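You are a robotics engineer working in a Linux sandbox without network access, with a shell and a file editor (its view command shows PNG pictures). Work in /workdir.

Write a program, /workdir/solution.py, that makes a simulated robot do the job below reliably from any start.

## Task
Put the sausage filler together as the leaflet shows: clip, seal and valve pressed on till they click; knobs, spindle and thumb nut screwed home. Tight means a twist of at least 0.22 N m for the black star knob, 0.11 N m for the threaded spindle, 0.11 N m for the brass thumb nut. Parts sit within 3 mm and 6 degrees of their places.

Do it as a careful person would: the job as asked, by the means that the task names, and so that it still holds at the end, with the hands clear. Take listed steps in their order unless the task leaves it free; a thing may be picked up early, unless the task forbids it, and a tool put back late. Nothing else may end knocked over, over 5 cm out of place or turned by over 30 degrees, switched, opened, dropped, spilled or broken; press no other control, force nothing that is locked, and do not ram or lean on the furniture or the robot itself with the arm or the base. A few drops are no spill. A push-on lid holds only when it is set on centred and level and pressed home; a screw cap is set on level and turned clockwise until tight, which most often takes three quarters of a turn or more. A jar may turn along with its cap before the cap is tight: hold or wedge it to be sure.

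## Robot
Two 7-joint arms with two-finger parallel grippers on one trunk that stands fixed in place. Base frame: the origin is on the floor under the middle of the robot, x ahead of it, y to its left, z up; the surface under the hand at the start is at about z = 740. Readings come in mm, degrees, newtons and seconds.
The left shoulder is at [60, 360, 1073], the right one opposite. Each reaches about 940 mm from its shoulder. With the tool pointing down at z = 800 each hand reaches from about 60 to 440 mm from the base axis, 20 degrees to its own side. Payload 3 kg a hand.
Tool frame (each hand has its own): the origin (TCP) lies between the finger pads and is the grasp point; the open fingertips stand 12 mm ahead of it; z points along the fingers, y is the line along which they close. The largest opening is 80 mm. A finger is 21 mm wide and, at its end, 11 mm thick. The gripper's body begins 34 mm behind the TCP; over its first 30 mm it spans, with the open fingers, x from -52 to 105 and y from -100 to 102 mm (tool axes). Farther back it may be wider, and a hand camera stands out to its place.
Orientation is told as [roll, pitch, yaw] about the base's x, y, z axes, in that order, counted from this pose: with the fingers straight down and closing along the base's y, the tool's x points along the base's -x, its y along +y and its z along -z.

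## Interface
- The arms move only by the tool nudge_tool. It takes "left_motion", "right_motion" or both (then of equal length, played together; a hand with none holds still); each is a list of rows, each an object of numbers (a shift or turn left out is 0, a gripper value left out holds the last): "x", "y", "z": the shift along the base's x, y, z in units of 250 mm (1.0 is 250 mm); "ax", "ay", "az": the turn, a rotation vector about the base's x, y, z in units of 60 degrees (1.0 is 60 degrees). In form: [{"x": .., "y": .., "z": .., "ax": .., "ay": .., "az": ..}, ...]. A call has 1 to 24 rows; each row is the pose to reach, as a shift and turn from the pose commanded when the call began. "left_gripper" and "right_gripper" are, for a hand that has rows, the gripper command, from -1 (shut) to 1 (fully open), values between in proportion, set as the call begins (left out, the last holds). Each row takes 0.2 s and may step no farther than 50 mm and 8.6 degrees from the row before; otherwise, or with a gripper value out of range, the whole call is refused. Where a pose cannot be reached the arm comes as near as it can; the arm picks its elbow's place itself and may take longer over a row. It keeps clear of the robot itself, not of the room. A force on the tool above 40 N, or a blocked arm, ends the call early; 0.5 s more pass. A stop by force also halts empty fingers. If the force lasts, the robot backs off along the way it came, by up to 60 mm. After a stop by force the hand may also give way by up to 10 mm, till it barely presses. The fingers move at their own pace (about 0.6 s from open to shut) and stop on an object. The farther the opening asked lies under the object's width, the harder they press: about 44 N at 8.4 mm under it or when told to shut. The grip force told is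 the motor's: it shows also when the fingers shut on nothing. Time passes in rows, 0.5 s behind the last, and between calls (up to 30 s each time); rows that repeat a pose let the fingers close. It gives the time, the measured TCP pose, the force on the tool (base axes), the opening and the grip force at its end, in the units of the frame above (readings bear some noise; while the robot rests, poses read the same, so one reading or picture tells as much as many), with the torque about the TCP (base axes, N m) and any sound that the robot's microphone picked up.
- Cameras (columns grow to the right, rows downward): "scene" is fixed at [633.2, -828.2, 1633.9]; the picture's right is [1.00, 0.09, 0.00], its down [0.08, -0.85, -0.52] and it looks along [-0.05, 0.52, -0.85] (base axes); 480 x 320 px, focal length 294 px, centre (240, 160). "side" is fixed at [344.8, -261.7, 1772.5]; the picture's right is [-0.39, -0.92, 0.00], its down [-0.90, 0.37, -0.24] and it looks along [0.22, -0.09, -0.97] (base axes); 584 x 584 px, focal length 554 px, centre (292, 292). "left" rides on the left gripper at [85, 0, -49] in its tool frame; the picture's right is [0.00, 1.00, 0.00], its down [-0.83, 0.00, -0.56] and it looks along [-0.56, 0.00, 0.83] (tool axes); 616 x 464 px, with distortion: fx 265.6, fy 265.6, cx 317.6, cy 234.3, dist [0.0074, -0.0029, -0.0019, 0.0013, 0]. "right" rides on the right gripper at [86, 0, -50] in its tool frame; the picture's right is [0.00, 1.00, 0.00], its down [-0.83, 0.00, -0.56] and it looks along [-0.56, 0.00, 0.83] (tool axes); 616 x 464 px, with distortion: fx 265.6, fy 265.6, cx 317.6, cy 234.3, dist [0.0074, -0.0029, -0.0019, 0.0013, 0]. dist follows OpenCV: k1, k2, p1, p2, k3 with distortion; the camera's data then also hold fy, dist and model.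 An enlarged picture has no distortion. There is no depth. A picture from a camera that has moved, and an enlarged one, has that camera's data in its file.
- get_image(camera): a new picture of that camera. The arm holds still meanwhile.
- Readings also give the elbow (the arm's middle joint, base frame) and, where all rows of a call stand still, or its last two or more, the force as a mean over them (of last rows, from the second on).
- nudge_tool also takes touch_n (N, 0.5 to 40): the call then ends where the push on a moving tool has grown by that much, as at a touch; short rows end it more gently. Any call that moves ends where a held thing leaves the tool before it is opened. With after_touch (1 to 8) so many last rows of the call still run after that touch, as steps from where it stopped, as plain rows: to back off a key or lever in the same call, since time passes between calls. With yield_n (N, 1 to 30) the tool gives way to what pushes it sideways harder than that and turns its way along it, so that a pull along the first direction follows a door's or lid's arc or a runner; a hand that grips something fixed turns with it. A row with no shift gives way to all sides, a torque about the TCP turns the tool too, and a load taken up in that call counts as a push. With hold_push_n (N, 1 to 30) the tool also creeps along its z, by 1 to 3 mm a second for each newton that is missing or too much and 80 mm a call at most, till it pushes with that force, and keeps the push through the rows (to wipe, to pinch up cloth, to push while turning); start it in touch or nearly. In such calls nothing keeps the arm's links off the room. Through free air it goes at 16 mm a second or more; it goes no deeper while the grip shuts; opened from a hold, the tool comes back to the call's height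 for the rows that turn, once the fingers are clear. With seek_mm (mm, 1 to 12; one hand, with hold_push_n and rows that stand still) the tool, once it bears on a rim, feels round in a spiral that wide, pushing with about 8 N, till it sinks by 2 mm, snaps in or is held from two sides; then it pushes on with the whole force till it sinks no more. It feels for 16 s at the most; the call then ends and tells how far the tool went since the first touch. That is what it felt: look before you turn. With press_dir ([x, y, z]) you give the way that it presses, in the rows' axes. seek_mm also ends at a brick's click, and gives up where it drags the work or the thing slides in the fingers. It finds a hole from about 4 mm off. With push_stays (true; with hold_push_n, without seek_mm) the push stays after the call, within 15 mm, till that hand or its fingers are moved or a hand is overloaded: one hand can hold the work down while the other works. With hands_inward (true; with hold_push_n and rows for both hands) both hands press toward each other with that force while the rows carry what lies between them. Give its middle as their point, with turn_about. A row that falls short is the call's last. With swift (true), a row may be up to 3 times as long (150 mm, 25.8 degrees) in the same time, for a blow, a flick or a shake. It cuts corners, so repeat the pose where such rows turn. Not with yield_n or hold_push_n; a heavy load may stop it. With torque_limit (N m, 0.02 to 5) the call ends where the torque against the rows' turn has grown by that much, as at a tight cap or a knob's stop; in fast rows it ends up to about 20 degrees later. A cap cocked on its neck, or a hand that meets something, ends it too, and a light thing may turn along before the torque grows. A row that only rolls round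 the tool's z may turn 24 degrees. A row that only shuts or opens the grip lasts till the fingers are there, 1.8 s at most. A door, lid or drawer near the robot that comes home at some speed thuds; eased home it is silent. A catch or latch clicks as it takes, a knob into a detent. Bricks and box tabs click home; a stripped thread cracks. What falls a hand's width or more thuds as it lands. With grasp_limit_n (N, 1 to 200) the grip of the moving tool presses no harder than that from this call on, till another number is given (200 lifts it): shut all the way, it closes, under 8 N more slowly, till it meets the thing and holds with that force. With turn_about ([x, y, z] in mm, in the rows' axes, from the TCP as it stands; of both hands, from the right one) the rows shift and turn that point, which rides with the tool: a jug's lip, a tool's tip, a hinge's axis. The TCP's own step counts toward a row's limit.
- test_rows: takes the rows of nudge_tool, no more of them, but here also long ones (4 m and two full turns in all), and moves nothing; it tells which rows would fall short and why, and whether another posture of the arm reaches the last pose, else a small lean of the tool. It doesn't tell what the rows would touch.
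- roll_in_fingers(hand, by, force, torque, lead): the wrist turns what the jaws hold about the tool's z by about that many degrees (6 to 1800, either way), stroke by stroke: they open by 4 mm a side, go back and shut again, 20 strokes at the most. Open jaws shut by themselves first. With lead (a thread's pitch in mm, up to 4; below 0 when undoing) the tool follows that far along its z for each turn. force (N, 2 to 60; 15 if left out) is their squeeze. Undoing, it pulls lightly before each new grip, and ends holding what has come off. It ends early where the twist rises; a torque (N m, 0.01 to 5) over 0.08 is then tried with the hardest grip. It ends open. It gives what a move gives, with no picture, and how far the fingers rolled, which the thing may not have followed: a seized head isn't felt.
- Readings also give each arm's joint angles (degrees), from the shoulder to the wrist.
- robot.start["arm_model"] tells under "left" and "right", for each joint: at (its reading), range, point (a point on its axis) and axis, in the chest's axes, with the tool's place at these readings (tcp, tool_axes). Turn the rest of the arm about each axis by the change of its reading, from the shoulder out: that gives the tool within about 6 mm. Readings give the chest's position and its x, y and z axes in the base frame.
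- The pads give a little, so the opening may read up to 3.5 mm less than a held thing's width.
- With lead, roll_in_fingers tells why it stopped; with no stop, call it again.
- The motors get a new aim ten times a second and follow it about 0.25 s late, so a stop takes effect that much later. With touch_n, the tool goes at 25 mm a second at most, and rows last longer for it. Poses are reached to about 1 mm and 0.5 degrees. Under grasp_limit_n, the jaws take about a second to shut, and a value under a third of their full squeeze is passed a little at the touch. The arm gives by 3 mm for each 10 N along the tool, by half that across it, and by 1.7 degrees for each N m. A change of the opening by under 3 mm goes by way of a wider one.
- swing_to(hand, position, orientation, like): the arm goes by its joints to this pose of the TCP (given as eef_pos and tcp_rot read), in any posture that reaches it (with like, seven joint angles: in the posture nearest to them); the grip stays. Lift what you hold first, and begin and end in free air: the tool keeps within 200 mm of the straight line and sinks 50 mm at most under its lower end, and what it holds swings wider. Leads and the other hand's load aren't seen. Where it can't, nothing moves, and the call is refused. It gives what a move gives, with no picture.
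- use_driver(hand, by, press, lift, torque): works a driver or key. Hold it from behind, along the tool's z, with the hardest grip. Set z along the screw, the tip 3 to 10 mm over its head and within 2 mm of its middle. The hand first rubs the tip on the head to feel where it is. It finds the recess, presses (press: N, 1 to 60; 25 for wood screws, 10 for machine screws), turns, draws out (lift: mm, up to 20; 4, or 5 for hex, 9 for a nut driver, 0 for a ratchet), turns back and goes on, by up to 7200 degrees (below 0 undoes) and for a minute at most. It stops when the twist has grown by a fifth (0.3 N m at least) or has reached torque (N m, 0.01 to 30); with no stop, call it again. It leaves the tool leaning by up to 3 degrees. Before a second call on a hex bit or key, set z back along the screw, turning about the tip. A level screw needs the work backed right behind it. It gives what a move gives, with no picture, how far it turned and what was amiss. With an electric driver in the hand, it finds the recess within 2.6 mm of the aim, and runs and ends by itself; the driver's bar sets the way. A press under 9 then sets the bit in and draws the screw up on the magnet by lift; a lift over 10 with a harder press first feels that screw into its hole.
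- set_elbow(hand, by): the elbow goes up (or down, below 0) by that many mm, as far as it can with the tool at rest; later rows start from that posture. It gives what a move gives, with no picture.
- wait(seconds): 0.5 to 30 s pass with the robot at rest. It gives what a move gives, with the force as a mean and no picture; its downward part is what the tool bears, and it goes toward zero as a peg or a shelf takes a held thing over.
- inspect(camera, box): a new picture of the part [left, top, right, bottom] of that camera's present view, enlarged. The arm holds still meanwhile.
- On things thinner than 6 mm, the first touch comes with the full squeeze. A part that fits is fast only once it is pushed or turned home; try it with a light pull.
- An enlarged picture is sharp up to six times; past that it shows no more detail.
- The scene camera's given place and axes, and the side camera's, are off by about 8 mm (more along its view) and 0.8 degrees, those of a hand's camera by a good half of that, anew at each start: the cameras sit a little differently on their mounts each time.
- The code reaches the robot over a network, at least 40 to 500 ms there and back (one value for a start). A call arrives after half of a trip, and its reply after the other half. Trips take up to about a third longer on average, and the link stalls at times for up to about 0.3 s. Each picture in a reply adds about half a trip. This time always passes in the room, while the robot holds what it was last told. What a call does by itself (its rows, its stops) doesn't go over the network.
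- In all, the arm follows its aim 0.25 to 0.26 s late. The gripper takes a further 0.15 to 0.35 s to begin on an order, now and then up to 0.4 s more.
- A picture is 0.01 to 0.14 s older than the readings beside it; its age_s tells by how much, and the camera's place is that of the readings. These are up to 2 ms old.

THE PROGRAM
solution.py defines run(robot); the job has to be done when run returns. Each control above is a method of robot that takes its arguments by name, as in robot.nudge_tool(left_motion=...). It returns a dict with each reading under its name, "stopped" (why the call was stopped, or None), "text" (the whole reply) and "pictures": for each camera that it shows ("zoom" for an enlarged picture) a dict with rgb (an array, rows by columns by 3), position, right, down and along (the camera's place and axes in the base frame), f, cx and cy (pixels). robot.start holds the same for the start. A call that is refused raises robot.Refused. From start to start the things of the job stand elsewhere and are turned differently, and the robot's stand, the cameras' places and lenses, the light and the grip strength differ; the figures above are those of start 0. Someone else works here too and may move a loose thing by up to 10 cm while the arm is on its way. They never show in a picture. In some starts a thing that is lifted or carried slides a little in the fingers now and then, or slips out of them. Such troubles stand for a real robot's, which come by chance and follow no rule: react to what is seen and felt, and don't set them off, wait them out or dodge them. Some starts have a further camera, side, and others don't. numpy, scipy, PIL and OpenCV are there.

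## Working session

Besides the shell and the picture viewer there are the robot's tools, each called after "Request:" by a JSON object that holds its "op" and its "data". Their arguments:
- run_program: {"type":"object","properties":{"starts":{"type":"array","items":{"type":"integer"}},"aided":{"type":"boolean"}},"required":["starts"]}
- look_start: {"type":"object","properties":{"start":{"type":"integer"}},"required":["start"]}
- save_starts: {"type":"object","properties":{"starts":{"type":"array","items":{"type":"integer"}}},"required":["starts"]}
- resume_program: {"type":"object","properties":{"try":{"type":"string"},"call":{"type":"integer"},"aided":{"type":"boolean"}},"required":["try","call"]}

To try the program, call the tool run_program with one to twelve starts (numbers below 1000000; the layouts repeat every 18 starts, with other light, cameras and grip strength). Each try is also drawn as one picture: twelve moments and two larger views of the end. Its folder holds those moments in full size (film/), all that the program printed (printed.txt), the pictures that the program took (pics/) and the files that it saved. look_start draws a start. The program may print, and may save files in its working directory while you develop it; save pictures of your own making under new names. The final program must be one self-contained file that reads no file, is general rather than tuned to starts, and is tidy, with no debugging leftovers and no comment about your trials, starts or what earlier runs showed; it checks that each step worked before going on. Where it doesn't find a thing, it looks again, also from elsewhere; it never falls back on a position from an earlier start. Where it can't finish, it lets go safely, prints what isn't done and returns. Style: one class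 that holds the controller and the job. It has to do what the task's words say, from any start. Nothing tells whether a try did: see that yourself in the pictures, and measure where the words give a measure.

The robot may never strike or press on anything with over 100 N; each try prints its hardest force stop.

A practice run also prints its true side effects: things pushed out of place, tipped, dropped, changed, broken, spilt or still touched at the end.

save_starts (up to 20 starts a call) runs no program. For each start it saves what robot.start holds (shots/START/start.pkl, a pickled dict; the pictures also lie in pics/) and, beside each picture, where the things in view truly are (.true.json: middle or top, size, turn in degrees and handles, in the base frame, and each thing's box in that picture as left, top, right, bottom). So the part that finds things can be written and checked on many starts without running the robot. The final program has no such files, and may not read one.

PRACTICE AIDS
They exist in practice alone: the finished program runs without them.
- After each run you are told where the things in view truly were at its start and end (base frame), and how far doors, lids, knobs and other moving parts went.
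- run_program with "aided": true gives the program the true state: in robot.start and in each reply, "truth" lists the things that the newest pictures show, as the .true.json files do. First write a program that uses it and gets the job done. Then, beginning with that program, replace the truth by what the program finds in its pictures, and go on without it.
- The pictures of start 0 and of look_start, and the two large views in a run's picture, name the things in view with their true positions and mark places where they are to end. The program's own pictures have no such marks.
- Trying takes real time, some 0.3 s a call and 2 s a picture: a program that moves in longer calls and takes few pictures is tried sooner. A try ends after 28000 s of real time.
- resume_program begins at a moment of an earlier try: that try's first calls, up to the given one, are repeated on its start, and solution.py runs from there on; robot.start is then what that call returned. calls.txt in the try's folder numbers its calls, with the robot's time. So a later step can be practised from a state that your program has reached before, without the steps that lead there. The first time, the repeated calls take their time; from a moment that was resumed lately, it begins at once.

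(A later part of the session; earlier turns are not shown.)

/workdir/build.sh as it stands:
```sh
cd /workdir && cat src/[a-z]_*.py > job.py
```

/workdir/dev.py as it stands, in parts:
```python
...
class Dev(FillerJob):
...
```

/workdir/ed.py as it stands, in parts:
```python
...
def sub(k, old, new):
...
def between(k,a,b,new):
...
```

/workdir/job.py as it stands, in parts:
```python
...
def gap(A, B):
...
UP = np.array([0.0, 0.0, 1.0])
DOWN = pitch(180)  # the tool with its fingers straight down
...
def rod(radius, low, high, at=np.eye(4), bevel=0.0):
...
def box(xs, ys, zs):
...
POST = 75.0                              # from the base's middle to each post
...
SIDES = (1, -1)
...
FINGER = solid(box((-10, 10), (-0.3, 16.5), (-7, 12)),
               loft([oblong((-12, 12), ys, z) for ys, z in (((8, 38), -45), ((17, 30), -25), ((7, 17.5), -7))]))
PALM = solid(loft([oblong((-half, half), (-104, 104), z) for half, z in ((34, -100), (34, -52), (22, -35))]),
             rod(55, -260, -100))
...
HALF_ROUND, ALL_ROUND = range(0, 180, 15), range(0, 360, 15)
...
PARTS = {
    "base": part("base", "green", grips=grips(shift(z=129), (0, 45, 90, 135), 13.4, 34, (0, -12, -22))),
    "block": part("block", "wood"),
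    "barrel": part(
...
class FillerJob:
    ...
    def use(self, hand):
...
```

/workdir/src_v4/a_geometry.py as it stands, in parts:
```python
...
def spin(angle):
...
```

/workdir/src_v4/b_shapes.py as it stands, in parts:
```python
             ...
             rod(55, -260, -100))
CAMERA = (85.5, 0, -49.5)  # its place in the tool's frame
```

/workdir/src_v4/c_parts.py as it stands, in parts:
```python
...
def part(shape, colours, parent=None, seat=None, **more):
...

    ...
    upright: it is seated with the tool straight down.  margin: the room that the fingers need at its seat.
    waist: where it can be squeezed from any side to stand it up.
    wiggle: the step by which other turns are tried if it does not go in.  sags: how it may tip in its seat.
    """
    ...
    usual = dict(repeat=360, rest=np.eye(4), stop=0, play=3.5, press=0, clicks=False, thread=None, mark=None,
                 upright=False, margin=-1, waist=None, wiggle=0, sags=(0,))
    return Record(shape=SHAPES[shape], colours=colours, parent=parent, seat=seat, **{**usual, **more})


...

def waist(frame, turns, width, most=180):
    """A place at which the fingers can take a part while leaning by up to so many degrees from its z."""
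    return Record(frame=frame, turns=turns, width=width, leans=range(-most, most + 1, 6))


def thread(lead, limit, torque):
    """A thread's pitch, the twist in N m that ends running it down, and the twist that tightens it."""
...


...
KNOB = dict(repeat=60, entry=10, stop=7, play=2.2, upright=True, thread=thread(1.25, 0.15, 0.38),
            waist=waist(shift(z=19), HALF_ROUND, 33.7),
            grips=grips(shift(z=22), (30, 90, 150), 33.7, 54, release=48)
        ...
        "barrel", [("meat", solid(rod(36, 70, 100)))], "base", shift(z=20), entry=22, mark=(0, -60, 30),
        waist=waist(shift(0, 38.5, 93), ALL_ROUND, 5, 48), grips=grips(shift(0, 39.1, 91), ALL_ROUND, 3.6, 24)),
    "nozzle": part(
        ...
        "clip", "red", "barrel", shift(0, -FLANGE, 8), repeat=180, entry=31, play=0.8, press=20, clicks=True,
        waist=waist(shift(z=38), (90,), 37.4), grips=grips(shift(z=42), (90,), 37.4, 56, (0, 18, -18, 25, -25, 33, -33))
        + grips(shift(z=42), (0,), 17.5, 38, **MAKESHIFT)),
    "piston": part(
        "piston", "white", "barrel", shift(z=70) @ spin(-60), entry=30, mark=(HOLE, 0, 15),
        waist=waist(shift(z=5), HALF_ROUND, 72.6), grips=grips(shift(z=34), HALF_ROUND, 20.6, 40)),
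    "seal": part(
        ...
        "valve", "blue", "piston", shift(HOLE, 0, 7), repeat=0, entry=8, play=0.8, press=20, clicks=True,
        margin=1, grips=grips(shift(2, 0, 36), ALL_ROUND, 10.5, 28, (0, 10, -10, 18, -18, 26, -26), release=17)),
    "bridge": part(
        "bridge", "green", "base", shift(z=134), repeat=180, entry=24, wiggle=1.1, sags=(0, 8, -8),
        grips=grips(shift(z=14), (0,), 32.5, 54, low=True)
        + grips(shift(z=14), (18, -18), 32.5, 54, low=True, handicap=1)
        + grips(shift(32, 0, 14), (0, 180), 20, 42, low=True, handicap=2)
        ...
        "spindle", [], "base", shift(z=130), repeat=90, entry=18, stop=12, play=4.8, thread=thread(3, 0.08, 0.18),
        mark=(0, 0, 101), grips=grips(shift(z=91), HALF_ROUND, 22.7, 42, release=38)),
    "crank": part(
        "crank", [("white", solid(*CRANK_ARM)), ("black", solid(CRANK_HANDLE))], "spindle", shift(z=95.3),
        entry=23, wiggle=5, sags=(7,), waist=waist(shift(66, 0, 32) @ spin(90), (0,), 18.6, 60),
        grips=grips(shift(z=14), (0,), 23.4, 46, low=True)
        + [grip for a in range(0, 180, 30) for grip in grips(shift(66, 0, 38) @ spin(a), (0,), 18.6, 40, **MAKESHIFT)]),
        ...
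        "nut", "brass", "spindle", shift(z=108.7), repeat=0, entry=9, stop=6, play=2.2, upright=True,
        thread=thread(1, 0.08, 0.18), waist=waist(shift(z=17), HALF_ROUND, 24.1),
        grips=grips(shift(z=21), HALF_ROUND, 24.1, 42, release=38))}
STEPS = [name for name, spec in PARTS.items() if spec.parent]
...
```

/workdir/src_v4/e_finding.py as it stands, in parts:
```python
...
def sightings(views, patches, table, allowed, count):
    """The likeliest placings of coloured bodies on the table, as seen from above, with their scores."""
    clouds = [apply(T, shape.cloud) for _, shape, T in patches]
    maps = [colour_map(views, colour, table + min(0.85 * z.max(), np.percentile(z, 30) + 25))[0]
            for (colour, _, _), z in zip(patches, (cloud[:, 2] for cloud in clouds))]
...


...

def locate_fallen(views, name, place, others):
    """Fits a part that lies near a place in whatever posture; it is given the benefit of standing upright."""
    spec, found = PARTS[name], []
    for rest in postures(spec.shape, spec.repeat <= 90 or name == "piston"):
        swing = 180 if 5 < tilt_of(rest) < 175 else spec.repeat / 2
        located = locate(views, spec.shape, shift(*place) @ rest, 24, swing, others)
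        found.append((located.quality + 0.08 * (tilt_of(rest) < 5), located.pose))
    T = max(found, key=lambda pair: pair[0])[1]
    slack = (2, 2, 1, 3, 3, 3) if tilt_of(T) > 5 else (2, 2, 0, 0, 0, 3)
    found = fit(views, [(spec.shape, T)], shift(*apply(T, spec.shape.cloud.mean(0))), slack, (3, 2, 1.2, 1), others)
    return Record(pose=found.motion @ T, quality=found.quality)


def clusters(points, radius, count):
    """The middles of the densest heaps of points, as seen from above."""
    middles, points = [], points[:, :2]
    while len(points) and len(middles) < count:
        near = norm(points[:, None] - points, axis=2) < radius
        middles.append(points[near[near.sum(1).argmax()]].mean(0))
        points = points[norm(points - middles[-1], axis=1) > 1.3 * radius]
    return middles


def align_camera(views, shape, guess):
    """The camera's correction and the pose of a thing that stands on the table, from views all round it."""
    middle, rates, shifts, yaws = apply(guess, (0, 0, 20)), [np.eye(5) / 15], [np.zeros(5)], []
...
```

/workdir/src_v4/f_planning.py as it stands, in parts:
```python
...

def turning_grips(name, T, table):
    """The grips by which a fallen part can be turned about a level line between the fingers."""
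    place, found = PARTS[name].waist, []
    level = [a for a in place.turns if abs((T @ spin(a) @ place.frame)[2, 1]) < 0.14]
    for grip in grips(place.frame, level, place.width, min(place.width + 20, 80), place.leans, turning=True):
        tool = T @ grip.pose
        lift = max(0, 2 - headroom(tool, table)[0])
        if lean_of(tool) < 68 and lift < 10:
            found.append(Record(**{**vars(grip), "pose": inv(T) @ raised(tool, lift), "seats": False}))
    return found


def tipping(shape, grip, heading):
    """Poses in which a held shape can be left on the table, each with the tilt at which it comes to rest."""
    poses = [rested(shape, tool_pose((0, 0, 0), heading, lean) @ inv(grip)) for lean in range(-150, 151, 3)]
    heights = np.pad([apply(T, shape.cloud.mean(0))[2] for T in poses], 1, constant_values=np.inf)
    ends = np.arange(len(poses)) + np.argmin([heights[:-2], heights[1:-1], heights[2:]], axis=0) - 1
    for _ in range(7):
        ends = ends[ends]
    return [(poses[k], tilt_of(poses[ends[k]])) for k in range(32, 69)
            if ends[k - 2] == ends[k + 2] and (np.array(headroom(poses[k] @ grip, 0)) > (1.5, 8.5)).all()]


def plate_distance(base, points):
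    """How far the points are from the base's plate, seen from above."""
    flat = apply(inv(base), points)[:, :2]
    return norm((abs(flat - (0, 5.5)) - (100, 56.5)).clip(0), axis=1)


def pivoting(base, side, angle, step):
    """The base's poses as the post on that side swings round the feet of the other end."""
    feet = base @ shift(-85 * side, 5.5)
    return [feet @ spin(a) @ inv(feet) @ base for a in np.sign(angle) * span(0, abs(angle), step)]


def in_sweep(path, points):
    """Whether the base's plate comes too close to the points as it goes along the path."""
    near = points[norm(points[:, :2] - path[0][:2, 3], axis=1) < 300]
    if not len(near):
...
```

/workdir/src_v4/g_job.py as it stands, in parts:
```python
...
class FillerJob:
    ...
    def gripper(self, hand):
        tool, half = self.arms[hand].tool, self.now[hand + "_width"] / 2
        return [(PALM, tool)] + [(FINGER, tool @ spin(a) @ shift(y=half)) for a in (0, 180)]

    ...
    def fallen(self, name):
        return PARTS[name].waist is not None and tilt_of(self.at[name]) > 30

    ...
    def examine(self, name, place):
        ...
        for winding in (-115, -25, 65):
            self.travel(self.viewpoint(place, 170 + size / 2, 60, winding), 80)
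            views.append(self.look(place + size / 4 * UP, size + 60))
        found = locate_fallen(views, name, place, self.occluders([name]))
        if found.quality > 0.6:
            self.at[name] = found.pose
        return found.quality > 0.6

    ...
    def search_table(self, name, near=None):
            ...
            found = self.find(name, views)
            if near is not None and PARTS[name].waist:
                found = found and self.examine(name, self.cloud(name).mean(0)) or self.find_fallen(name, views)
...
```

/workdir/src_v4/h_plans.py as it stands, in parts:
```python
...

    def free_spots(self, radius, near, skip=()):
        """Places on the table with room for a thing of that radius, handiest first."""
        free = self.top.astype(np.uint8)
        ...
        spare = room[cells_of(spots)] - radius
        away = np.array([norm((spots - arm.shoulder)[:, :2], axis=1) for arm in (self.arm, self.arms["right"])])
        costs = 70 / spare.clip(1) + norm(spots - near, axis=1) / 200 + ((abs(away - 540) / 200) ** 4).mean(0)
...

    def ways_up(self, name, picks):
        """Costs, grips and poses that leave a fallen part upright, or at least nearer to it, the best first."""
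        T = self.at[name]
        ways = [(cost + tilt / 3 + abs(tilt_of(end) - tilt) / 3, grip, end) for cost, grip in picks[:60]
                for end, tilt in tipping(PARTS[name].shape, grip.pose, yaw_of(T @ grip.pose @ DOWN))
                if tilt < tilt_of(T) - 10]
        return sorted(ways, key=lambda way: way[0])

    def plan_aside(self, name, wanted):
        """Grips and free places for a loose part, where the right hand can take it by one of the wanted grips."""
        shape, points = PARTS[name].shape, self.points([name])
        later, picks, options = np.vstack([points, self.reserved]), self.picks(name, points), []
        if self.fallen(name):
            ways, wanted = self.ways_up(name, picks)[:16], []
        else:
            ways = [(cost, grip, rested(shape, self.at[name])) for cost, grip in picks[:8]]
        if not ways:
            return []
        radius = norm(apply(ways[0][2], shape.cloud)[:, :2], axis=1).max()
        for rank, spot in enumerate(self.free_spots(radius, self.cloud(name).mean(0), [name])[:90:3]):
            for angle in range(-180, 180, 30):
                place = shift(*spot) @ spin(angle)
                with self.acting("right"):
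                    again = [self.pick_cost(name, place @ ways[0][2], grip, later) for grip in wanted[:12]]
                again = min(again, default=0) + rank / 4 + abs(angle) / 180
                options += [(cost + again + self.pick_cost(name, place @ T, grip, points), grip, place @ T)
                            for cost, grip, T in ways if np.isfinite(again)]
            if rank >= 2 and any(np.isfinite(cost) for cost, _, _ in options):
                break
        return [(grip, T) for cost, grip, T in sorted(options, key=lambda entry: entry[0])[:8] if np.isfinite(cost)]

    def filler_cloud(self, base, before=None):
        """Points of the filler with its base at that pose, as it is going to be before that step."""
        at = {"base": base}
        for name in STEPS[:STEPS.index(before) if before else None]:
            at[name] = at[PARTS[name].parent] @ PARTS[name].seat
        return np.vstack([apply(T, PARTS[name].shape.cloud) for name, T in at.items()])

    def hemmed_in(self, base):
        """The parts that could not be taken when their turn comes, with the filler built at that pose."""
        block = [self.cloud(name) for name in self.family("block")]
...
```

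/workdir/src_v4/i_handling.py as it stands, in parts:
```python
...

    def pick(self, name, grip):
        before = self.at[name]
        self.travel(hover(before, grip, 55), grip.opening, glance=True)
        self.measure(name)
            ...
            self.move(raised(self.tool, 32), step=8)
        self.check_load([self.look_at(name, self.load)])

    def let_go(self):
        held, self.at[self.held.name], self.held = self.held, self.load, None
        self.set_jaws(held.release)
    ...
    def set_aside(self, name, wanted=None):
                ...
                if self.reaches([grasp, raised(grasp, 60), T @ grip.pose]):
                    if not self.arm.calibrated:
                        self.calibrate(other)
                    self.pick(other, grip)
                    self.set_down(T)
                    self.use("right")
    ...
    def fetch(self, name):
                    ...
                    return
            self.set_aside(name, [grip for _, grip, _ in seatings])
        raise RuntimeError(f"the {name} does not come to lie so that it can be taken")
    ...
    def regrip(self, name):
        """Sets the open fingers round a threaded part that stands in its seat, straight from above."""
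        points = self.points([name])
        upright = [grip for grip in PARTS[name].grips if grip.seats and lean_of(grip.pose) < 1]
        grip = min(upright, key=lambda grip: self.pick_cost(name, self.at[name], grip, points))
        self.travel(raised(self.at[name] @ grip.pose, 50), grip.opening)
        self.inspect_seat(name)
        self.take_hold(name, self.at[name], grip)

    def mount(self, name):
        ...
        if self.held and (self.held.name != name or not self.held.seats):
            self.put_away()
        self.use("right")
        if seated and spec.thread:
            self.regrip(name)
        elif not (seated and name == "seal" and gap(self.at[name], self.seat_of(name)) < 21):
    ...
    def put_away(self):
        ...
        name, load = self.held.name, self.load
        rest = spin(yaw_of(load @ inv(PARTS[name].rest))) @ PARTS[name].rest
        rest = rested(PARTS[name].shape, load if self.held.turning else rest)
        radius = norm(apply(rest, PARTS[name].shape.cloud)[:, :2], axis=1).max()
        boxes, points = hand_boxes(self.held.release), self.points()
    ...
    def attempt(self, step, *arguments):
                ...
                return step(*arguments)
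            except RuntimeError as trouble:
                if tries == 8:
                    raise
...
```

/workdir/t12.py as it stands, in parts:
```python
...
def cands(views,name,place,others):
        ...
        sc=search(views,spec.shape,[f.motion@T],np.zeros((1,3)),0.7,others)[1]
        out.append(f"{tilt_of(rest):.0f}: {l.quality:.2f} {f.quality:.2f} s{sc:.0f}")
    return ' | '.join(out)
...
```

```bash
cd /workdir && cat ed.py && cat > p1.py <<'EOF'
from ed import *
# ---- parts
sub('C','''    waist: where it can be squeezed from any side to stand it up.
''','''    waists: where it can be squeezed however it lies.
''')
sub('C','waist=None, wiggle','waists=(), wiggle')
between('C','def waist(','def thread(','''def waist(frame, turns, width, most=180):
    """A place at which the fingers can take a part while leaning by up to so many degrees from its z."""
    return Record(frame=frame, turns=turns, width=width, leans=range(-most, most + 1, 6))


''')
sub('C','waist=waist(shift(z=19), HALF_ROUND, 33.7),','waists=[waist(shift(z=19), HALF_ROUND, 33.7), waist(shift(z=-3), HALF_ROUND, 16.6)],')
sub('C','''        waist=waist(shift(0, 38.5, 93), ALL_ROUND, 5, 48), grips=grips(shift(0, 39.1, 91), ALL_ROUND, 3.6, 24)),''',
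'''        waists=[waist(shift(0, 38.5, 93), ALL_ROUND, 5, 48)], grips=grips(shift(0, 39.1, 91), ALL_ROUND, 3.6, 24)),''')
sub('C','''        waist=waist(shift(z=38), (90,), 37.4), grips=grips(shift(z=42), (90,), 37.4, 56, (0, 18, -18, 25, -25, 33, -33))
''','''        waists=[waist(shift(z=38), (90,), 37.4), waist(shift(z=8), (90,), 37.4), waist(shift(z=40), (0,), 17.5)],
        grips=grips(shift(z=42), (90,), 37.4, 56, (0, 18, -18, 25, -25, 33, -33))
''')
sub('C','waist=waist(shift(z=5), HALF_ROUND, 72.6),','waists=[waist(shift(z=3), HALF_ROUND, 72.6)],')
sub('C','''        margin=1, grips=grips(shift(2, 0, 36)''','''        margin=1, waists=[waist(shift(z=9), HALF_ROUND, 11)],
        grips=grips(shift(2, 0, 36)''')
sub('C','''        grips=grips(shift(z=14), (0,), 32.5, 54, low=True)
''','''        waists=[waist(shift(40, 0, 7), (0,), 20), waist(shift(-40, 0, 7), (0,), 20)],
        grips=grips(shift(z=14), (0,), 32.5, 54, low=True)
''')
sub('C','''        mark=(0, 0, 101), grips=grips(shift(z=91), HALF_ROUND, 22.7, 42, release=38)),''',
'''        mark=(0, 0, 101), waists=[waist(shift(z=52), HALF_ROUND, 11.5)],
        grips=grips(shift(z=91), HALF_ROUND, 22.7, 42, release=38)),''')
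sub('C','waist=waist(shift(66, 0, 32) @ spin(90), (0,), 18.6, 60),','waists=[waist(shift(66, 0, 32), HALF_ROUND, 18.6), waist(shift(42, 0, 3), (0,), 15.5)],')
sub('C','''        entry=23, wiggle=5, sags=(7,), waists=[waist(shift(66, 0, 32), HALF_ROUND, 18.6), waist(shift(42, 0, 3), (0,), 15.5)],''',
'''        entry=23, wiggle=5, sags=(7,),
        waists=[waist(shift(66, 0, 32), HALF_ROUND, 18.6), waist(shift(42, 0, 3), (0,), 15.5)],''')
sub('C','''thread=thread(1, 0.08, 0.18), waist=waist(shift(z=17), HALF_ROUND, 24.1),
        grips=grips(shift(z=21), HALF_ROUND, 24.1, 42, release=38))}''','''thread=thread(1, 0.08, 0.18), grips=grips(shift(z=21), HALF_ROUND, 24.1, 42, release=38),
        waists=[waist(shift(z=17), HALF_ROUND, 24.1), waist(shift(z=-5), HALF_ROUND, 16.2)])}''')
sub('B','''CAMERA = (85.5, 0, -49.5)  # its place in the tool's frame''','''CAMERA = (85.5, 0, -49.5)  # its place in the tool's frame
CAMERA_ARM = solid(box((25, 108), (-17, 17), (-90, -48)))


def hand_bodies(tool, opening):
    return [(PALM, tool)] + [(FINGER, tool @ spin(a) @ shift(y=opening / 2)) for a in (0, 180)]''')
sub('G','''        tool, half = self.arms[hand].tool, self.now[hand + "_width"] / 2
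        return [(PALM, tool)] + [(FINGER, tool @ spin(a) @ shift(y=half)) for a in (0, 180)]''','''        return hand_bodies(self.arms[hand].tool, self.now[hand + "_width"])''')
sub('G','return PARTS[name].waist is not None and tilt_of','return bool(PARTS[name].waists) and tilt_of')
sub('G','if near is not None and PARTS[name].waist:','if near is not None and PARTS[name].waists:')
# ---- finding
between('E','def locate_fallen(','def clusters(','''def locate_fallen(views, name, place, others):
    """Fits a part that lies near a place in whatever posture."""
    spec, fits = PARTS[name], []
    for rest in postures(spec.shape, spec.repeat <= 90 or name == "piston"):
        tilted = 5 < tilt_of(rest) < 175
        T = locate(views, spec.shape, shift(*place) @ rest, 24, 180 if tilted else spec.repeat / 2, others).pose
        found = fit(views, [(spec.shape, T)], shift(*apply(T, spec.shape.cloud.mean(0))),
                    (2, 2, 1, 3, 3, 3) if tilted else (2, 2, 0, 0, 0, 3), (3, 2, 1.2, 1), others)
        T, score = search(views, spec.shape, [found.motion @ T], np.zeros((1, 3)), 0.7, others)
        fits.append(Record(pose=T, quality=found.quality, score=score))
    best = max(fits, key=lambda found: found.quality * (found.score + 30))
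    if name == "bridge":
        best.pose = max((best.pose, best.pose @ shift(z=14) @ pitch(180)), key=lambda T: countersinks(views, T))
    return best


def countersinks(views, T):
    """How well the bridge's countersinks are borne out: the middle one is on top, the outer ones underneath."""
    rims = [(0, 14, 8.3)] if T[2, 2] > 0 else [(side * POST, 0, 6.4) for side in SIDES]
    shifts = lattice(span(-1, 1, 0.5), span(-1, 1, 0.5), [0])
    return np.mean([search(views, solid(rod(radius, -0.05, 0.05)), [T @ shift(x, 0, z)], shifts, 0.4)[1] / radius
                    for x, z, radius in rims])


''')
sub('E','''    clouds = [apply(T, shape.cloud) for _, shape, T in patches]
''','''    if not patches:
        return []
    clouds = [apply(T, shape.cloud) for _, shape, T in patches]
''')
# ---- planning
between('F','def turning_grips(','def tipping(','''def turning_grips(name, T, table):
    """The grips by which a fallen part can be taken, with the line between the fingers level."""
    found = []
    for place in PARTS[name].waists:
        level = [a for a in place.turns if abs((T @ spin(a) @ place.frame)[2, 1]) < 0.14]
        fingers = hand_boxes(place.width + 4)[:len(FINGERS)]
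        for grip in grips(place.frame, level, place.width, min(place.width + 20, 80), place.leans, turning=True):
            tool = T @ grip.pose
            lift = max(0, 2 - headroom(tool, table)[0])
            grip.pose, grip.seats = inv(T) @ raised(tool, lift), False
            if lean_of(tool) < 68 and lift < 10 and distances(grip.pose, fingers, PARTS[name].shape.cloud).min() > 0:
                found.append(grip)
    return found


def room_between(give, take):
    """How much room two hands have to spare while both are on a part; below zero they are too close."""
    spare = []
    for one, other in ((give, take), (take, give)):
        bodies = hand_bodies(one.pose, one.width + 6) + [(CAMERA_ARM, one.pose)]
        points = np.vstack([apply(T, np.vstack([shape.cloud, shape.vertices])) for shape, T in bodies])
        for opening in (other.width, other.opening):
            least = distances(other.pose, hand_boxes(opening), points).min(0)
            spare += [least[:len(FINGERS)].min() - 2.5, (least[len(FINGERS):].min() - 8) / 2]
    return min(spare)


def meetings(give, take, place):
    """Poses of a part at a place in which the left hand comes to it from the left and the right from the right."""
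    left, right = give.pose[:3, 2], take.pose[:3, 2]
    across, down = right - left, right + left + 0.01 * take.pose[:3, 0]
    T = np.eye(4)
    T[:3, :3] = Rotation.align_vectors([(0, 1, 0), -UP], [across, down], [np.inf, 1])[0].as_matrix()
    rolls = range(0, 360, 30) if norm(down) < 0.7 else range(-90, 1, 30)
    return [shift(*place) @ pitch(roll) @ T @ shift(*-take.pose[:3, 3]) for roll in rolls]


''')
sub('F','''    """Poses in which a held shape can be left on the table, each with the tilt at which it comes to rest."""''',
'''    """Poses in which a held shape can be left on the table so that it comes to rest upright."""''')
sub('F','''    return [(poses[k], tilt_of(poses[ends[k]])) for k in range(32, 69)
            if ends[k - 2] == ends[k + 2] and (np.array(headroom(poses[k] @ grip, 0)) > (1.5, 8.5)).all()]''',
'''    return [poses[k] for k in range(32, 69) if ends[k - 2] == ends[k + 2] and tilt_of(poses[ends[k]]) < 9
            and (np.array(headroom(poses[k] @ grip, 0)) > (1.5, 8.5)).all()]''')
between('H','    def ways_up(','    def filler_cloud(','''    def ways_up(self, name, picks):
        """Costs, grips and poses by which one hand can leave a fallen part upright, the best first."""
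        ways = [(cost + tilt_of(T) / 3, grip, T) for cost, grip in picks[:60]
                for T in tipping(PARTS[name].shape, grip.pose, yaw_of(self.at[name] @ grip.pose @ DOWN))]
        return sorted(ways, key=lambda way: way[0])

    def pairings(self, name, takes):
        """Grips for the left hand on a fallen part, each with a cost and one of those grips for the right."""
        gives = turning_grips(name, self.at[name], self.table)
        gives.sort(key=lambda give: lean_of(self.at[name] @ give.pose))
        found = []
        for give in gives[::len(gives) // 60 + 1]:
            opposed = sorted(takes, key=lambda take: take.pose[:3, 2] @ give.pose[:3, 2] + lean_of(take.pose) / 40)
            room, take = max(((room_between(give, take), take) for take in opposed[:24:len(takes) // 50 + 1]),
                             key=lambda pair: min(pair[0], 6))
            found += [(12 / (min(room, 12) + 2), give, take)] if room > 0 else []
        return found

    def plan_handover(self, name, takes):
        """The grips of both hands and the pose in the air for passing a fallen part on, the best first."""
        points, options = self.points([name]), []
        place = (self.arms["left"].shoulder + self.arms["right"].shoulder) / 2 + (400, 0, 0)
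        place[2] = self.table + 310
        for cost, give, take in self.pairings(name, takes):
            with self.acting("left"):
                cost += self.pick_cost(name, self.at[name], give, points)
            for T in meetings(give, take, place) if np.isfinite(cost) else ():
                hands = (self.arms["left"], T @ give.pose), (self.arms["right"], T @ take.pose)
                options.append((cost + sum(burden(arm, [tool], hand_boxes(80), points, self.table, (15, 15))
                                           + abs(twist(arm, tool)) / 60 + max(0, lean_of(tool) - 90) / 5
                                           for arm, tool in hands), give, take, T))
        return [plan for cost, *plan in sorted(options, key=lambda entry: entry[0])[:20] if np.isfinite(cost)]

    def plan_aside(self, name, wanted):
        """Grips and free places for a loose part, where it can be taken by one of the wanted grips.

        A fallen part is left upright if one hand can do that, or else where the left hand can pass it on.
        """
        shape, points, taker = PARTS[name].shape, self.points([name]), "right"
        later, picks, options = np.vstack([points, self.reserved]), self.picks(name, points), []
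        ways = [(cost, grip, rested(shape, self.at[name])) for cost, grip in picks[:8]]
        if self.fallen(name) and (upright := self.ways_up(name, picks)):
            ways, wanted = upright[:16], []
        elif self.fallen(name):
            taker, wanted = "left", [give for _, give, _ in self.pairings(name, wanted)]
        if not ways:
            return []
        radius = norm(apply(ways[0][2], shape.cloud)[:, :2], axis=1).max()
        spots = self.free_spots(radius, self.cloud(name).mean(0), [name], taker)
        for rank, spot in enumerate(spots[:90:3]):
            for angle in range(-180, 180, 30):
                place = shift(*spot) @ spin(angle)
                with self.acting(taker):
                    again = [self.pick_cost(name, place @ ways[0][2], grip, later) for grip in wanted[:12]]
                again = min(again, default=0) + rank / 4 + abs(angle) / 180
                options += [(cost + again + self.pick_cost(name, place @ T, grip, points), grip, place @ T)
                            for cost, grip, T in ways if np.isfinite(again)]
            if rank >= 2 and any(np.isfinite(cost) for cost, _, _ in options):
                break
        return [(grip, T) for cost, grip, T in sorted(options, key=lambda entry: entry[0])[:8] if np.isfinite(cost)]

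''')
sub('H','def free_spots(self, radius, near, skip=()):','def free_spots(self, radius, near, skip=(), taker="right"):')
sub('H','''        """Places on the table with room for a thing of that radius, handiest first."""''','''        """Places on the table with room for a thing of that radius, the handiest for this hand and the next first."""''')
sub('H','(self.arm, self.arms["right"])]','(self.arm, self.arms[taker])]')
# ---- handling
between('I','    def pick(','    def let_go(','''    def hold(self, name, grip, rest):
        """Notes that a part is now in the hand; rest is how it is to lie if it must be put away."""
        miss = apply(inv(self.at.pop(name) @ grip.pose), self.tool[:3, 3])
        self.held = Record(name=name, grip=grip.pose @ shift(*miss * (1, 0, 1)), rest=rest, width=grip.width,
                           release=grip.release, seats=grip.seats, turning=grip.turning)

    def pick(self, name, grip):
        before = self.at[name]
        self.travel(hover(before, grip, 55), grip.opening, glance=True)
        self.measure(name)
        T = self.at[name]
        if gap(before, T) > 4 and np.isinf(self.pick_cost(name, T, grip, self.points([name]))):
            raise RuntimeError(f"the {name} needs another grip")
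        self.take_hold(name, T, grip)
        self.hold(name, grip, T if self.fallen(name) else PARTS[name].rest)
        if self.holder.pop(name, None):
            self.move(shift(*42 * T[:3, 2]) @ self.tool, step=4)
        else:
            self.move(raised(self.tool, 32), step=8)
        self.check_load([self.look_at(name, self.load)])

    def take_over(self, take):
        """The right hand takes the part that the left holds out, and the left draws back."""
        name, give, headlong = self.held.name, self.held, Record(**{**vars(take), "turning": True})
        T, others = self.load, self.at
        try:
            with self.acting("right"):
                self.travel(hover(T, headlong, 150), take.opening)
                self.move(hover(T, headlong, 55), touch_n=8)
                view = self.look_at(name, T)
            self.check_load([self.look_at(name, T), view])
            T = self.load
            with self.acting("right"):
                self.take_hold(name, T, headlong)
        except RuntimeError:
            self.back_out("right")
            raise
        self.let_go()
        self.arm = self.arms["right"]
        self.hold(name, take, PARTS[name].rest)
        self.back_out("left")

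    def back_out(self, hand):
        """Draws that empty hand back along its fingers, and parks it."""
        with self.acting(hand):
            self.move(self.tool @ shift(z=-130), step=10)
            self.park()

    def hand_over(self, name, takes):
        """Turns a fallen part by passing it from the left hand to the right, and tells whether it could."""
        for give, take, T in self.plan_handover(name, takes):
            self.use("left")
            grasp = self.at[name] @ give.pose
            with self.acting("right"):
                possible = self.reaches([T @ take.pose @ shift(z=-150), T @ take.pose])
            if possible and self.reaches([grasp, raised(grasp, 60), T @ give.pose, T @ give.pose @ shift(z=-130)]):
                self.pick(name, give)
                self.travel(T @ self.held.grip)
                self.take_over(take)
                return True
        self.use("right")
        return False

''')
sub('I','''        T, others = self.load, self.at
''','''        T = self.load
''')
sub('I','name, give, headlong = self.held.name, self.held, Record(**{**vars(take), "turning": True})\n        T = self.load','name, T, headlong = self.held.name, self.load, Record(**{**vars(take), "turning": True})')
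sub('I','''                    if not self.arm.calibrated:
                        self.calibrate(other)
                    self.pick(other, grip)''','''                    self.pick(other, grip)''')
sub('I','''        before = self.at[name]
        self.travel(hover(before''','''        if not self.arm.calibrated:
            self.calibrate(name)
        before = self.at[name]
        self.travel(hover(before''')
sub('I','''        self.hold(name, grip, T if self.fallen(name) else PARTS[name].rest)''','''        self.hold(name, grip, T if grip.turning else PARTS[name].rest)''')
sub('I','''        self.check_load([self.look_at(name, self.load)])
        if not self.move(raised(T @ self.held.grip, 10)''','''        self.check_load([self.look_at(name, self.load)])
        if lean_of(T @ self.held.grip) > 60 or headroom(T @ self.held.grip, self.table)[1] < 2:
            T = raised(self.load, self.table - apply(self.load, PARTS[name].shape.cloud)[:, 2].min())
        if not self.move(raised(T @ self.held.grip, 10)''')
sub('I','''            if self.fallen(name):
                self.set_aside(name)
                continue
            if PARTS[name].mark is not None and not PARTS[name].thread:
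                self.study(name)
            seatings = sorted(self.seatings(name), key=lambda entry: entry[0])
            if not seatings:
                raise RuntimeError(f"there is no room to seat the {name}")
            points, start = self.points([name]), self.at[name]
            options = [(cost + self.pick_cost(name, start, grip, points), grip, turn) for cost, grip, turn in seatings]
''','''            if PARTS[name].mark is not None and not PARTS[name].thread and not self.fallen(name):
                self.study(name)
            seatings = sorted(self.seatings(name), key=lambda entry: entry[0])
            if not seatings:
                raise RuntimeError(f"there is no room to seat the {name}")
            points, start, wanted = self.points([name]), self.at[name], [grip for _, grip, _ in seatings]
            if self.fallen(name):
                if not self.ways_up(name, self.picks(name, points)) and self.hand_over(name, wanted):
                    return
                seatings = []
            options = [(cost + self.pick_cost(name, start, grip, points), grip, turn) for cost, grip, turn in seatings]
''')
sub('I','self.set_aside(name, [grip for _, grip, _ in seatings])','self.set_aside(name, wanted)')
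sub('I','''        rest = spin(yaw_of(load @ inv(PARTS[name].rest))) @ PARTS[name].rest
        rest = rested(PARTS[name].shape, load if self.held.turning else rest)
''','''        rest = rested(PARTS[name].shape, spin(yaw_of(load @ inv(self.held.rest))) @ self.held.rest)
''')
sub('I','''            self.put_away()
        for name in sorted(self.lost):
''','''            self.put_away()
        for name in sorted(self.lost):
            self.use("right")
''')
sub('I','''            except RuntimeError as trouble:
                if tries == 8:''','''            except (RuntimeError, ValueError, LookupError) as trouble:
                if tries == 8:''')
sub('I','''        except RuntimeError as trouble:
            print(f"Giving up''','''        except Exception as trouble:
            print(f"Giving up''')
sub('I','''        except RuntimeError as trouble:
            print(f"The hand is not''','''        except Exception as trouble:
            print(f"The hand is not''')
sub('G','''self.viewpoint(place, 170 + size / 2, 60, winding)''','''self.viewpoint(place, 170 + size / 2, 55, winding)''')
sub('G','''        if found.quality > 0.6:
            self.at[name] = found.pose
        return found.quality > 0.6''','''        if found.quality > 0.57:
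            self.at[name] = found.pose
        return found.quality > 0.57''')
EOF
python p1.py && sh build.sh && python -c "import job"
```

```text
"""small edit helpers"""
F={k[0].upper():'/workdir/src/'+k for k in __import__('os').listdir('/workdir/src')}
F['dev']='/workdir/dev.py'
def sub(k, old, new):
    s=open(F[k]).read(); assert s.count(old)==1, (k, s.count(old), old[:70]); open(F[k],'w').write(s.replace(old,new))
def between(k,a,b,new):
    s=open(F[k]).read(); assert s.count(a)==1,(k,s.count(a),a); i=s.index(a); j=s.index(b,i+1) if b else len(s); open(F[k],'w').write(s[:i]+new+s[j:])
```

```bash
cd /workdir && cat > t14.py <<'EOF'
from vw import *
for name in sys.argv[1:] or ['clip','piston','valve','bridge','knob 1','spindle','crank','nut']:
    f=glob.glob(f'runs/034_start39/state_*_{name.replace(" ","")}.pkl')[-1]
    spec=PARTS[name]
    for rest in postures(spec.shape, spec.repeat <= 90 or name == "piston"):
        if tilt_of(rest)<30: continue
        s=Dev(None,f); s.say=lambda *a:None
        s.holder.pop(name,None)
        spot=s.free_spots(60,np.array([500,-100,740.]),[name],'left')[0]
        wanted=[g for _,g,_ in sorted(s.seatings(name),key=lambda e:e[0])]
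        out=[]; t=time.time()
        for yaw in (0,90,200):
            s.at[name]=shift(*spot)@spin(yaw)@rest
            pk=s.picks(name,s.points([name])); up=s.ways_up(name,pk)
            t1=time.time(); pr=s.pairings(name,wanted); pl=s.plan_handover(name,wanted) if pr else []
            o=f'p{len(pk)} u{len(up)} pair{len(pr)} h{len(pl)}'
            if pl:
                g,k,T=pl[0]; o+=f' (lean {lean_of(s.at[name]@g.pose):.0f} L{lean_of(T@g.pose):.0f}/{twist(s.arms["left"],T@g.pose):.0f} R{lean_of(T@k.pose):.0f}/{twist(s.arm,T@k.pose):.0f} room {room_between(g,k):.1f})'
            out.append(o)
        print(name,f'{tilt_of(rest):.0f}',' | '.join(out),f'{(time.time()-t)/3:.0f}s',flush=True)
EOF
time python t14.py
```

```text
clip 90 p40 u1 pair12 h20 (lean 0 L54/-22 R54/19 room 6.2) | p27 u0 pair12 h3 (lean 6 L90/104 R90/71 room 5.0) | p32 u1 pair11 h20 (lean 0 L54/-22 R54/19 room 6.2) 2s
clip 90 p40 u1 pair12 h20 (lean 0 L54/-22 R54/19 room 6.2) | p27 u0 pair12 h3 (lean 6 L90/104 R90/71 room 5.0) | p32 u1 pair11 h20 (lean 0 L54/-22 R54/19 room 6.2) 2s
clip 90 p16 u28 pair0 h0 | p6 u0 pair0 h0 | p15 u22 pair0 h0 1s
clip 90 p16 u28 pair0 h0 | p6 u0 pair0 h0 | p15 u22 pair0 h0 1s
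clip 180 p20 u0 pair28 h20 (lean 6 L85/-2 R85/-3 room 5.4) | p31 u0 pair28 h20 (lean 6 L85/-2 R85/-3 room 5.4) | p24 u0 pair24 h0 3s
piston 127 p10 u0 pair37 h20 (lean 5 L66/-25 R66/67 room 8.4) | p12 u0 pair37 h13 (lean 5 L78/117 R78/103 room 8.4) | p6 u0 pair37 h20 (lean 5 L66/-25 R66/67 room 8.4) 5s
piston 180 p259 u0 pair58 h20 (lean 0 L90/-43 R90/-6 room 8.8) | p259 u0 pair58 h20 (lean 0 L90/-43 R90/-6 room 8.8) | p264 u0 pair58 h20 (lean 0 L90/2 R90/24 room 6.4) 7s
valve 90 p10 u0 pair6 h20 (lean 0 L45/-20 R45/17 room 2.0) | p7 u0 pair6 h3 (lean 6 L90/120 R90/55 room 0.8) | p10 u0 pair6 h20 (lean 0 L45/-20 R45/17 room 2.0) 0s
valve 180 p217 u0 pair8 h20 (lean 0 L90/32 R90/24 room 0.5) | p217 u0 pair8 h20 (lean 0 L90/32 R90/24 room 0.5) | p222 u0 pair9 h20 (lean 0 L90/-118 R90/-36 room 0.5) 3s
bridge 180 p32 u0 pair36 h20 (lean 6 L87/1 R87/-4 room 13.4) | p20 u0 pair36 h20 (lean 0 L90/-13 R90/-6 room 6.4) | p26 u0 pair36 h20 (lean 0 L90/-13 R90/-6 room 6.4) 2s
bridge 90 p0 u0 pair0 h0 | p0 u0 pair0 h0 | p0 u0 pair0 h0 0s
bridge 90 p0 u0 pair0 h0 | p0 u0 pair0 h0 | p0 u0 pair0 h0 0s
knob 1 180 p438 u0 pair34 h20 (lean 0 L90/-85 R90/-6 room 8.9) | p438 u0 pair34 h20 (lean 30 L77/-5 R77/-103 room 4.0) | p436 u0 pair34 h20 (lean 0 L90/-25 R90/-66 room 8.9) 3s
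knob 1 61 p25 u78 pair0 h0 | p22 u48 pair0 h0 | p22 u78 pair0 h0 1s
knob 1 90 p42 u4 pair2 h3 (lean 42 L90/93 R90/-7 room 2.3) | p37 u2 pair2 h0 | p40 u4 pair1 h0 1s
spindle 86 p24 u0 pair22 h20 (lean 2 L42/-19 R42/16 room 7.0) | p17 u0 pair22 h9 (lean 22 L90/109 R90/94 room 4.1) | p21 u0 pair22 h20 (lean 2 L42/-19 R42/16 room 7.0) 1s
spindle 180 p32 u0 pair58 h12 (lean 66 L57/-24 R57/-10 room 7.1) | p32 u0 pair58 h4 (lean 60 L60/-25 R60/36 room 9.4) | p32 u0 pair58 h8 (lean 66 L57/-24 R57/20 room 10.0) 3s
crank 90 p44 u167 pair0 h0 | p26 u22 pair0 h0 | p37 u167 pair0 h0 2s
crank 90 p0 u0 pair0 h0 | p0 u0 pair0 h0 | p0 u0 pair0 h0 0s
crank 156 p33 u5 pair38 h20 (lean 24 L90/6 R90/-6 room 11.4) | p26 u9 pair38 h20 (lean 24 L90/6 R90/-6 room 11.4) | p32 u9 pair38 h20 (lean 12 L74/-6 R74/2 room 11.2) 3s
crank 90 p4 u22 pair6 h18 (lean 60 L90/-114 R90/-62 room 2.7) | p6 u52 pair6 h0 | p4 u52 pair6 h0 3s
nut 180 p335 u0 pair51 h20 (lean 0 L90/64 R90/24 room 2.2) | p335 u0 pair51 h20 (lean 0 L90/4 R90/84 room 2.2) | p339 u0 pair51 h20 (lean 0 L90/64 R90/24 room 2.2) 7s
nut 74 p36 u32 pair0 h0 | p25 u22 pair0 h0 | p33 u46 pair0 h0 3s
nut 90 p45 u4 pair5 h12 (lean 24 L57/-23 R57/-70 room 3.3) | p34 u3 pair5 h0 | p40 u7 pair5 h8 (lean 18 L54/-22 R54/-71 room 1.8) 4s
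real	2m58.547s
user	2m57.791s
sys	0m0.896s
```

```bash
cd /workdir && cat > p2.py <<'EOF'
from ed import *
between('C','def waist(','def thread(','''def waist(frame, turns, width, most=180):
    """A place at which the fingers can take a part while leaning by up to so many degrees from the frame's z."""
    return [Record(frame=frame @ spin(a), width=width, leans=range(-most, most + 1, 6)) for a in turns]


''')
sub('C','waists=[waist(shift(z=19), HALF_ROUND, 33.7), waist(shift(z=-3), HALF_ROUND, 16.6)],','waists=waist(shift(z=19), HALF_ROUND, 33.7) + waist(shift(z=-3), HALF_ROUND, 16.6),')
sub('C','''        waists=[waist(shift(0, 38.5, 93), ALL_ROUND, 5, 48)], grips=''','''        waists=[place for a in ALL_ROUND for place in waist(spin(a) @ shift(0, 38.5, 93), (0,), 5, 48)],
        grips=''')
sub('C','waists=[waist(shift(z=38), (90,), 37.4), waist(shift(z=8), (90,), 37.4), waist(shift(z=40), (0,), 17.5)],','waists=waist(shift(z=38), (90,), 37.4) + waist(shift(z=8), (90,), 37.4) + waist(shift(z=40), (0,), 17.5),')
sub('C','waists=[waist(shift(z=3), HALF_ROUND, 72.6)]','waists=waist(shift(z=3), HALF_ROUND, 72.6)')
sub('C','waists=[waist(shift(z=9), HALF_ROUND, 11)]','waists=waist(shift(z=8), HALF_ROUND, 11)')
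sub('C','waists=[waist(shift(40, 0, 7), (0,), 20), waist(shift(-40, 0, 7), (0,), 20)],','''waists=[place for x in (40, -40) for roll, width in ((0, 20), (90, 13.5))
                for place in waist(pose((x, 0, 7), (roll, 0, 0)), (0,), width)],''')
sub('C','waists=[waist(shift(z=52), HALF_ROUND, 11.5)]','waists=waist(shift(z=52), HALF_ROUND, 11.5)')
sub('C','waists=[waist(shift(66, 0, 32), HALF_ROUND, 18.6), waist(shift(42, 0, 3), (0,), 15.5)],','waists=waist(shift(66, 0, 32), HALF_ROUND, 18.6) + waist(shift(42, 0, 3), (0,), 15.5),')
sub('C','waists=[waist(shift(z=17), HALF_ROUND, 24.1), waist(shift(z=-5), HALF_ROUND, 16.2)]','waists=waist(shift(z=17), HALF_ROUND, 24.1) + waist(shift(z=-5), HALF_ROUND, 16.2)')
sub('F','''        level = [a for a in place.turns if abs((T @ spin(a) @ place.frame)[2, 1]) < 0.14]
        fingers = hand_boxes(place.width + 4)[:len(FINGERS)]
        for grip in grips(place.frame, level, place.width, min(place.width + 20, 80), place.leans, turning=True):''','''        if abs((T @ place.frame)[2, 1]) > 0.14:
            continue
        fingers = hand_boxes(place.width + 4)[:len(FINGERS)]
        for grip in grips(place.frame, (0,), place.width, min(place.width + 20, 80), place.leans, turning=True):''')
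between('H','    def pairings(','    def plan_aside(','''    def handovers(self, name, takes):
        """Ways to pass a fallen part on: a cost, the left's grip, one of those for the right, and where they meet."""
        left, right, points, found = self.arms["left"], self.arms["right"], self.points([name]), []
        place = (*(left.shoulder + right.shoulder)[:2] / 2 + (400, 0), self.table + 310)
        gives = turning_grips(name, self.at[name], self.table)
        gives.sort(key=lambda give: lean_of(self.at[name] @ give.pose))
        for give in gives[::len(gives) // 50 | 1]:
            opposed = sorted(takes, key=lambda take: take.pose[:3, 2] @ give.pose[:3, 2] + lean_of(take.pose) / 40)
            rooms = [(room_between(give, take), take) for take in opposed[:24:len(takes) // 50 + 1]]
            for room, take in sorted(rooms, key=lambda pair: -min(pair[0], 6))[:4]:
                for T in meetings(give, take, place) if room > 0 else ():
                    cost = sum(burden(arm, [tool], hand_boxes(80), points, self.table, (15, 15))
                               + abs(twist(arm, tool)) / 60 + max(0, lean_of(tool) - 90) / 5
                               for arm, tool in ((left, T @ give.pose), (right, T @ take.pose)))
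                    found += [(cost + 12 / (room + 2), give, take, T)] * int(np.isfinite(cost))
        return sorted(found, key=lambda way: way[0])

''')
sub('H','''[give for _, give, _ in self.pairings(name, wanted)]''','''[way[1] for way in self.handovers(name, wanted)[:36:3]]''')
sub('H','''            opposed = sorted(takes,''','''            opposed = sorted(takes,''')
sub('I','''        for give, take, T in self.plan_handover(name, takes):
            self.use("left")
''','''        points = self.points([name])
        with self.acting("left"):
            ways = [(cost + self.pick_cost(name, self.at[name], way[0], points), *way)
                    for cost, *way in self.handovers(name, takes)[:400]]
        for _, give, take, T in sorted((way for way in ways if np.isfinite(way[0])), key=lambda way: way[0])[:20]:
            self.use("left")
''')
EOF
python p2.py && sh build.sh && cat > t14.py <<'EOF'
from vw import *
for name in sys.argv[1:] or ['barrel','clip','piston','valve','bridge','knob 1','spindle','crank','nut']:
    f=glob.glob(f'runs/034_start39/state_*_{name.replace(" ","")}.pkl')[-1]
    spec=PARTS[name]
    for rest in postures(spec.shape, spec.repeat <= 90 or name == "piston"):
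        if tilt_of(rest)<30: continue
        s=Dev(None,f); s.say=lambda *a:None
        s.holder.pop(name,None)
        spot=s.free_spots(60,np.array([500,-100,740.]),[name],'left')[0]
        wanted=[g for _,g,_ in sorted(s.seatings(name),key=lambda e:e[0])]
        out=[]; t=time.time()
        for yaw in (0,90,200):
            s.at[name]=shift(*spot)@spin(yaw)@rest; pts=s.points([name])
            pk=s.picks(name,pts); up=s.ways_up(name,pk)
            pr=s.handovers(name,wanted) if not up else []
            with s.acting('left'): pl=sorted([(c+s.pick_cost(name,s.at[name],w[0],pts),*w) for c,*w in pr[:400]],key=lambda w:w[0]); pl=[p for p in pl if np.isfinite(p[0])]
            o=f'p{len(pk)} u{len(up)} w{len(pr)} h{len(pl)}'
            if pl:
                _,g,k,T=pl[0]; o+=f' ({lean_of(s.at[name]@g.pose):.0f} L{lean_of(T@g.pose):.0f}/{twist(s.arms["left"],T@g.pose):.0f} R{lean_of(T@k.pose):.0f}/{twist(s.arm,T@k.pose):.0f} r{room_between(g,k):.0f})'
            out.append(o)
        print(name,np.round(-rest[2,:3],1),' | '.join(out),f'{(time.time()-t)/3:.0f}s',flush=True)
EOF
time python t14.py
```

```text
barrel [ 0.9 -0.4 -0. ] p0 u0 w0 h0 | p0 u0 w0 h0 | p0 u0 w0 h0 1s
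barrel [-0.9 -0.4 -0. ] p0 u0 w0 h0 | p0 u0 w0 h0 | p0 u0 w0 h0 1s
barrel [ 1.   0.1 -0. ] p0 u0 w0 h0 | p0 u0 w0 h0 | p0 u0 w0 h0 1s
barrel [-1.   0.1 -0. ] p0 u0 w0 h0 | p0 u0 w0 h0 | p0 u0 w0 h0 1s
barrel [ 0.8  0.6 -0. ] p0 u0 w0 h0 | p0 u0 w0 h0 | p0 u0 w0 h0 1s
barrel [-0.8  0.6 -0. ] p0 u0 w0 h0 | p0 u0 w0 h0 | p0 u0 w0 h0 1s
barrel [ 0.4  0.9 -0. ] p0 u0 w0 h0 | p0 u0 w0 h0 | p0 u0 w0 h0 1s
barrel [-0.4  0.9 -0. ] p0 u0 w0 h0 | p0 u0 w0 h0 | p0 u0 w0 h0 1s
barrel [ 0.4 -0.9  0.3] p0 u0 w0 h0 | p0 u0 w0 h0 | p0 u0 w0 h0 0s
barrel [-0.4 -0.9  0.3] p0 u0 w0 h0 | p0 u0 w0 h0 | p0 u0 w0 h0 0s
barrel [ 0. -0.  1.] p0 u0 w0 h0 | p0 u0 w0 h0 | p0 u0 w0 h0 0s
clip [ 0. -1. -0.] p40 u1 w0 h0 | p27 u0 w705 h23 (0 L90/105 R90/70 r6) | p32 u1 w0 h0 1s
clip [ 0.  1. -0.] p40 u1 w0 h0 | p27 u0 w705 h23 (0 L90/105 R90/70 r6) | p32 u1 w0 h0 1s
clip [-1. -0. -0.] p16 u28 w0 h0 | p6 u0 w0 h0 | p15 u22 w0 h0 0s
clip [ 1. -0. -0.] p16 u28 w0 h0 | p6 u0 w0 h0 | p15 u22 w0 h0 0s
clip [ 0. -0.  1.] p20 u0 w836 h127 (0 L82/-3 R82/-1 r5) | p31 u0 w836 h142 (0 L82/-3 R82/-1 r5) | p24 u0 w700 h0 3s
piston [ 0.8 -0.   0.6] p10 u0 w942 h66 (5 L66/-25 R66/67 r8) | p12 u0 w942 h0 | p6 u0 w942 h38 (5 L66/-25 R66/67 r8) 4s
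piston [ 0. -0.  1.] p259 u0 w1414 h253 (0 L90/2 R90/-6 r7) | p259 u0 w1414 h167 (0 L90/2 R90/-6 r7) | p264 u0 w1390 h216 (0 L90/2 R90/54 r15) 6s
valve [ 1. -0. -0.] p10 u0 w58 h58 (0 L45/-20 R45/17 r3) | p7 u0 w58 h6 (6 L90/120 R90/55 r2) | p10 u0 w58 h58 (0 L45/-20 R45/17 r3) 0s
valve [ 0. -0.  1.] p221 u0 w330 h283 (0 L90/2 R90/-6 r2) | p221 u0 w330 h282 (0 L90/2 R90/-6 r2) | p225 u0 w363 h318 (0 L90/2 R90/-6 r2) 3s
bridge [ 0. -0.  1.] p32 u0 w1225 h324 (6 L87/2 R87/-4 r14) | p20 u0 w1225 h216 (0 L90/6 R90/-6 r19) | p26 u0 w1225 h283 (0 L90/6 R90/-6 r19) 3s
bridge [ 0.  1. -0.] p17 u0 w451 h0 | p31 u0 w451 h36 (15 L90/44 R90/5 r4) | p20 u0 w451 h0 3s
bridge [ 0. -1. -0.] p19 u0 w437 h0 | p33 u0 w437 h28 (21 L90/44 R90/5 r5) | p22 u0 w437 h0 3s
knob 1 [ 0. -0.  1.] p438 u0 w522 h286 (0 L90/65 R90/24 r9) | p438 u0 w522 h244 (0 L90/-70 R90/-6 r4) | p436 u0 w557 h328 (0 L90/5 R90/84 r9) 3s
knob 1 [ 0.9 -0.  -0.5] p25 u78 w0 h0 | p22 u48 w0 h0 | p22 u78 w0 h0 0s
knob 1 [ 1. -0. -0.] p42 u4 w0 h0 | p37 u2 w0 h0 | p40 u4 w0 h0 0s
spindle [ 1.  -0.  -0.1] p24 u0 w348 h138 (2 L42/-19 R42/16 r7) | p17 u0 w348 h15 (22 L90/109 R90/35 r4) | p21 u0 w348 h102 (2 L42/-19 R42/16 r7) 1s
spindle [ 0. -0.  1.] p32 u0 w1419 h23 (60 L60/-25 R60/-9 r9) | p32 u0 w1419 h0 | p32 u0 w1404 h5 (66 L57/-24 R57/-10 r7) 4s
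crank [ 0. -1. -0.] p19 u9 w0 h0 | p17 u25 w0 h0 | p24 u41 w0 h0 0s
crank [ 0.  1. -0.] p25 u41 w0 h0 | p13 u0 w0 h0 | p22 u41 w0 h0 1s
crank [-0.4  0.   0.9] p63 u9 w0 h0 | p47 u18 w0 h0 | p68 u18 w0 h0 1s
crank [ 1. -0.  0.] p4 u22 w0 h0 | p6 u52 w0 h0 | p4 u52 w0 h0 0s
nut [ 0. -0.  1.] p335 u0 w931 h216 (0 L90/64 R90/24 r2) | p335 u0 w931 h276 (0 L90/64 R90/24 r2) | p339 u0 w923 h256 (0 L90/64 R90/24 r2) 6s
nut [ 1.  -0.  -0.3] p36 u32 w0 h0 | p25 u22 w0 h0 | p33 u46 w0 h0 0s
nut [ 1. -0. -0.] p45 u4 w0 h0 | p34 u3 w0 h0 | p40 u7 w0 h0 0s
real	2m41.481s
user	2m41.125s
sys	0m0.456s
```

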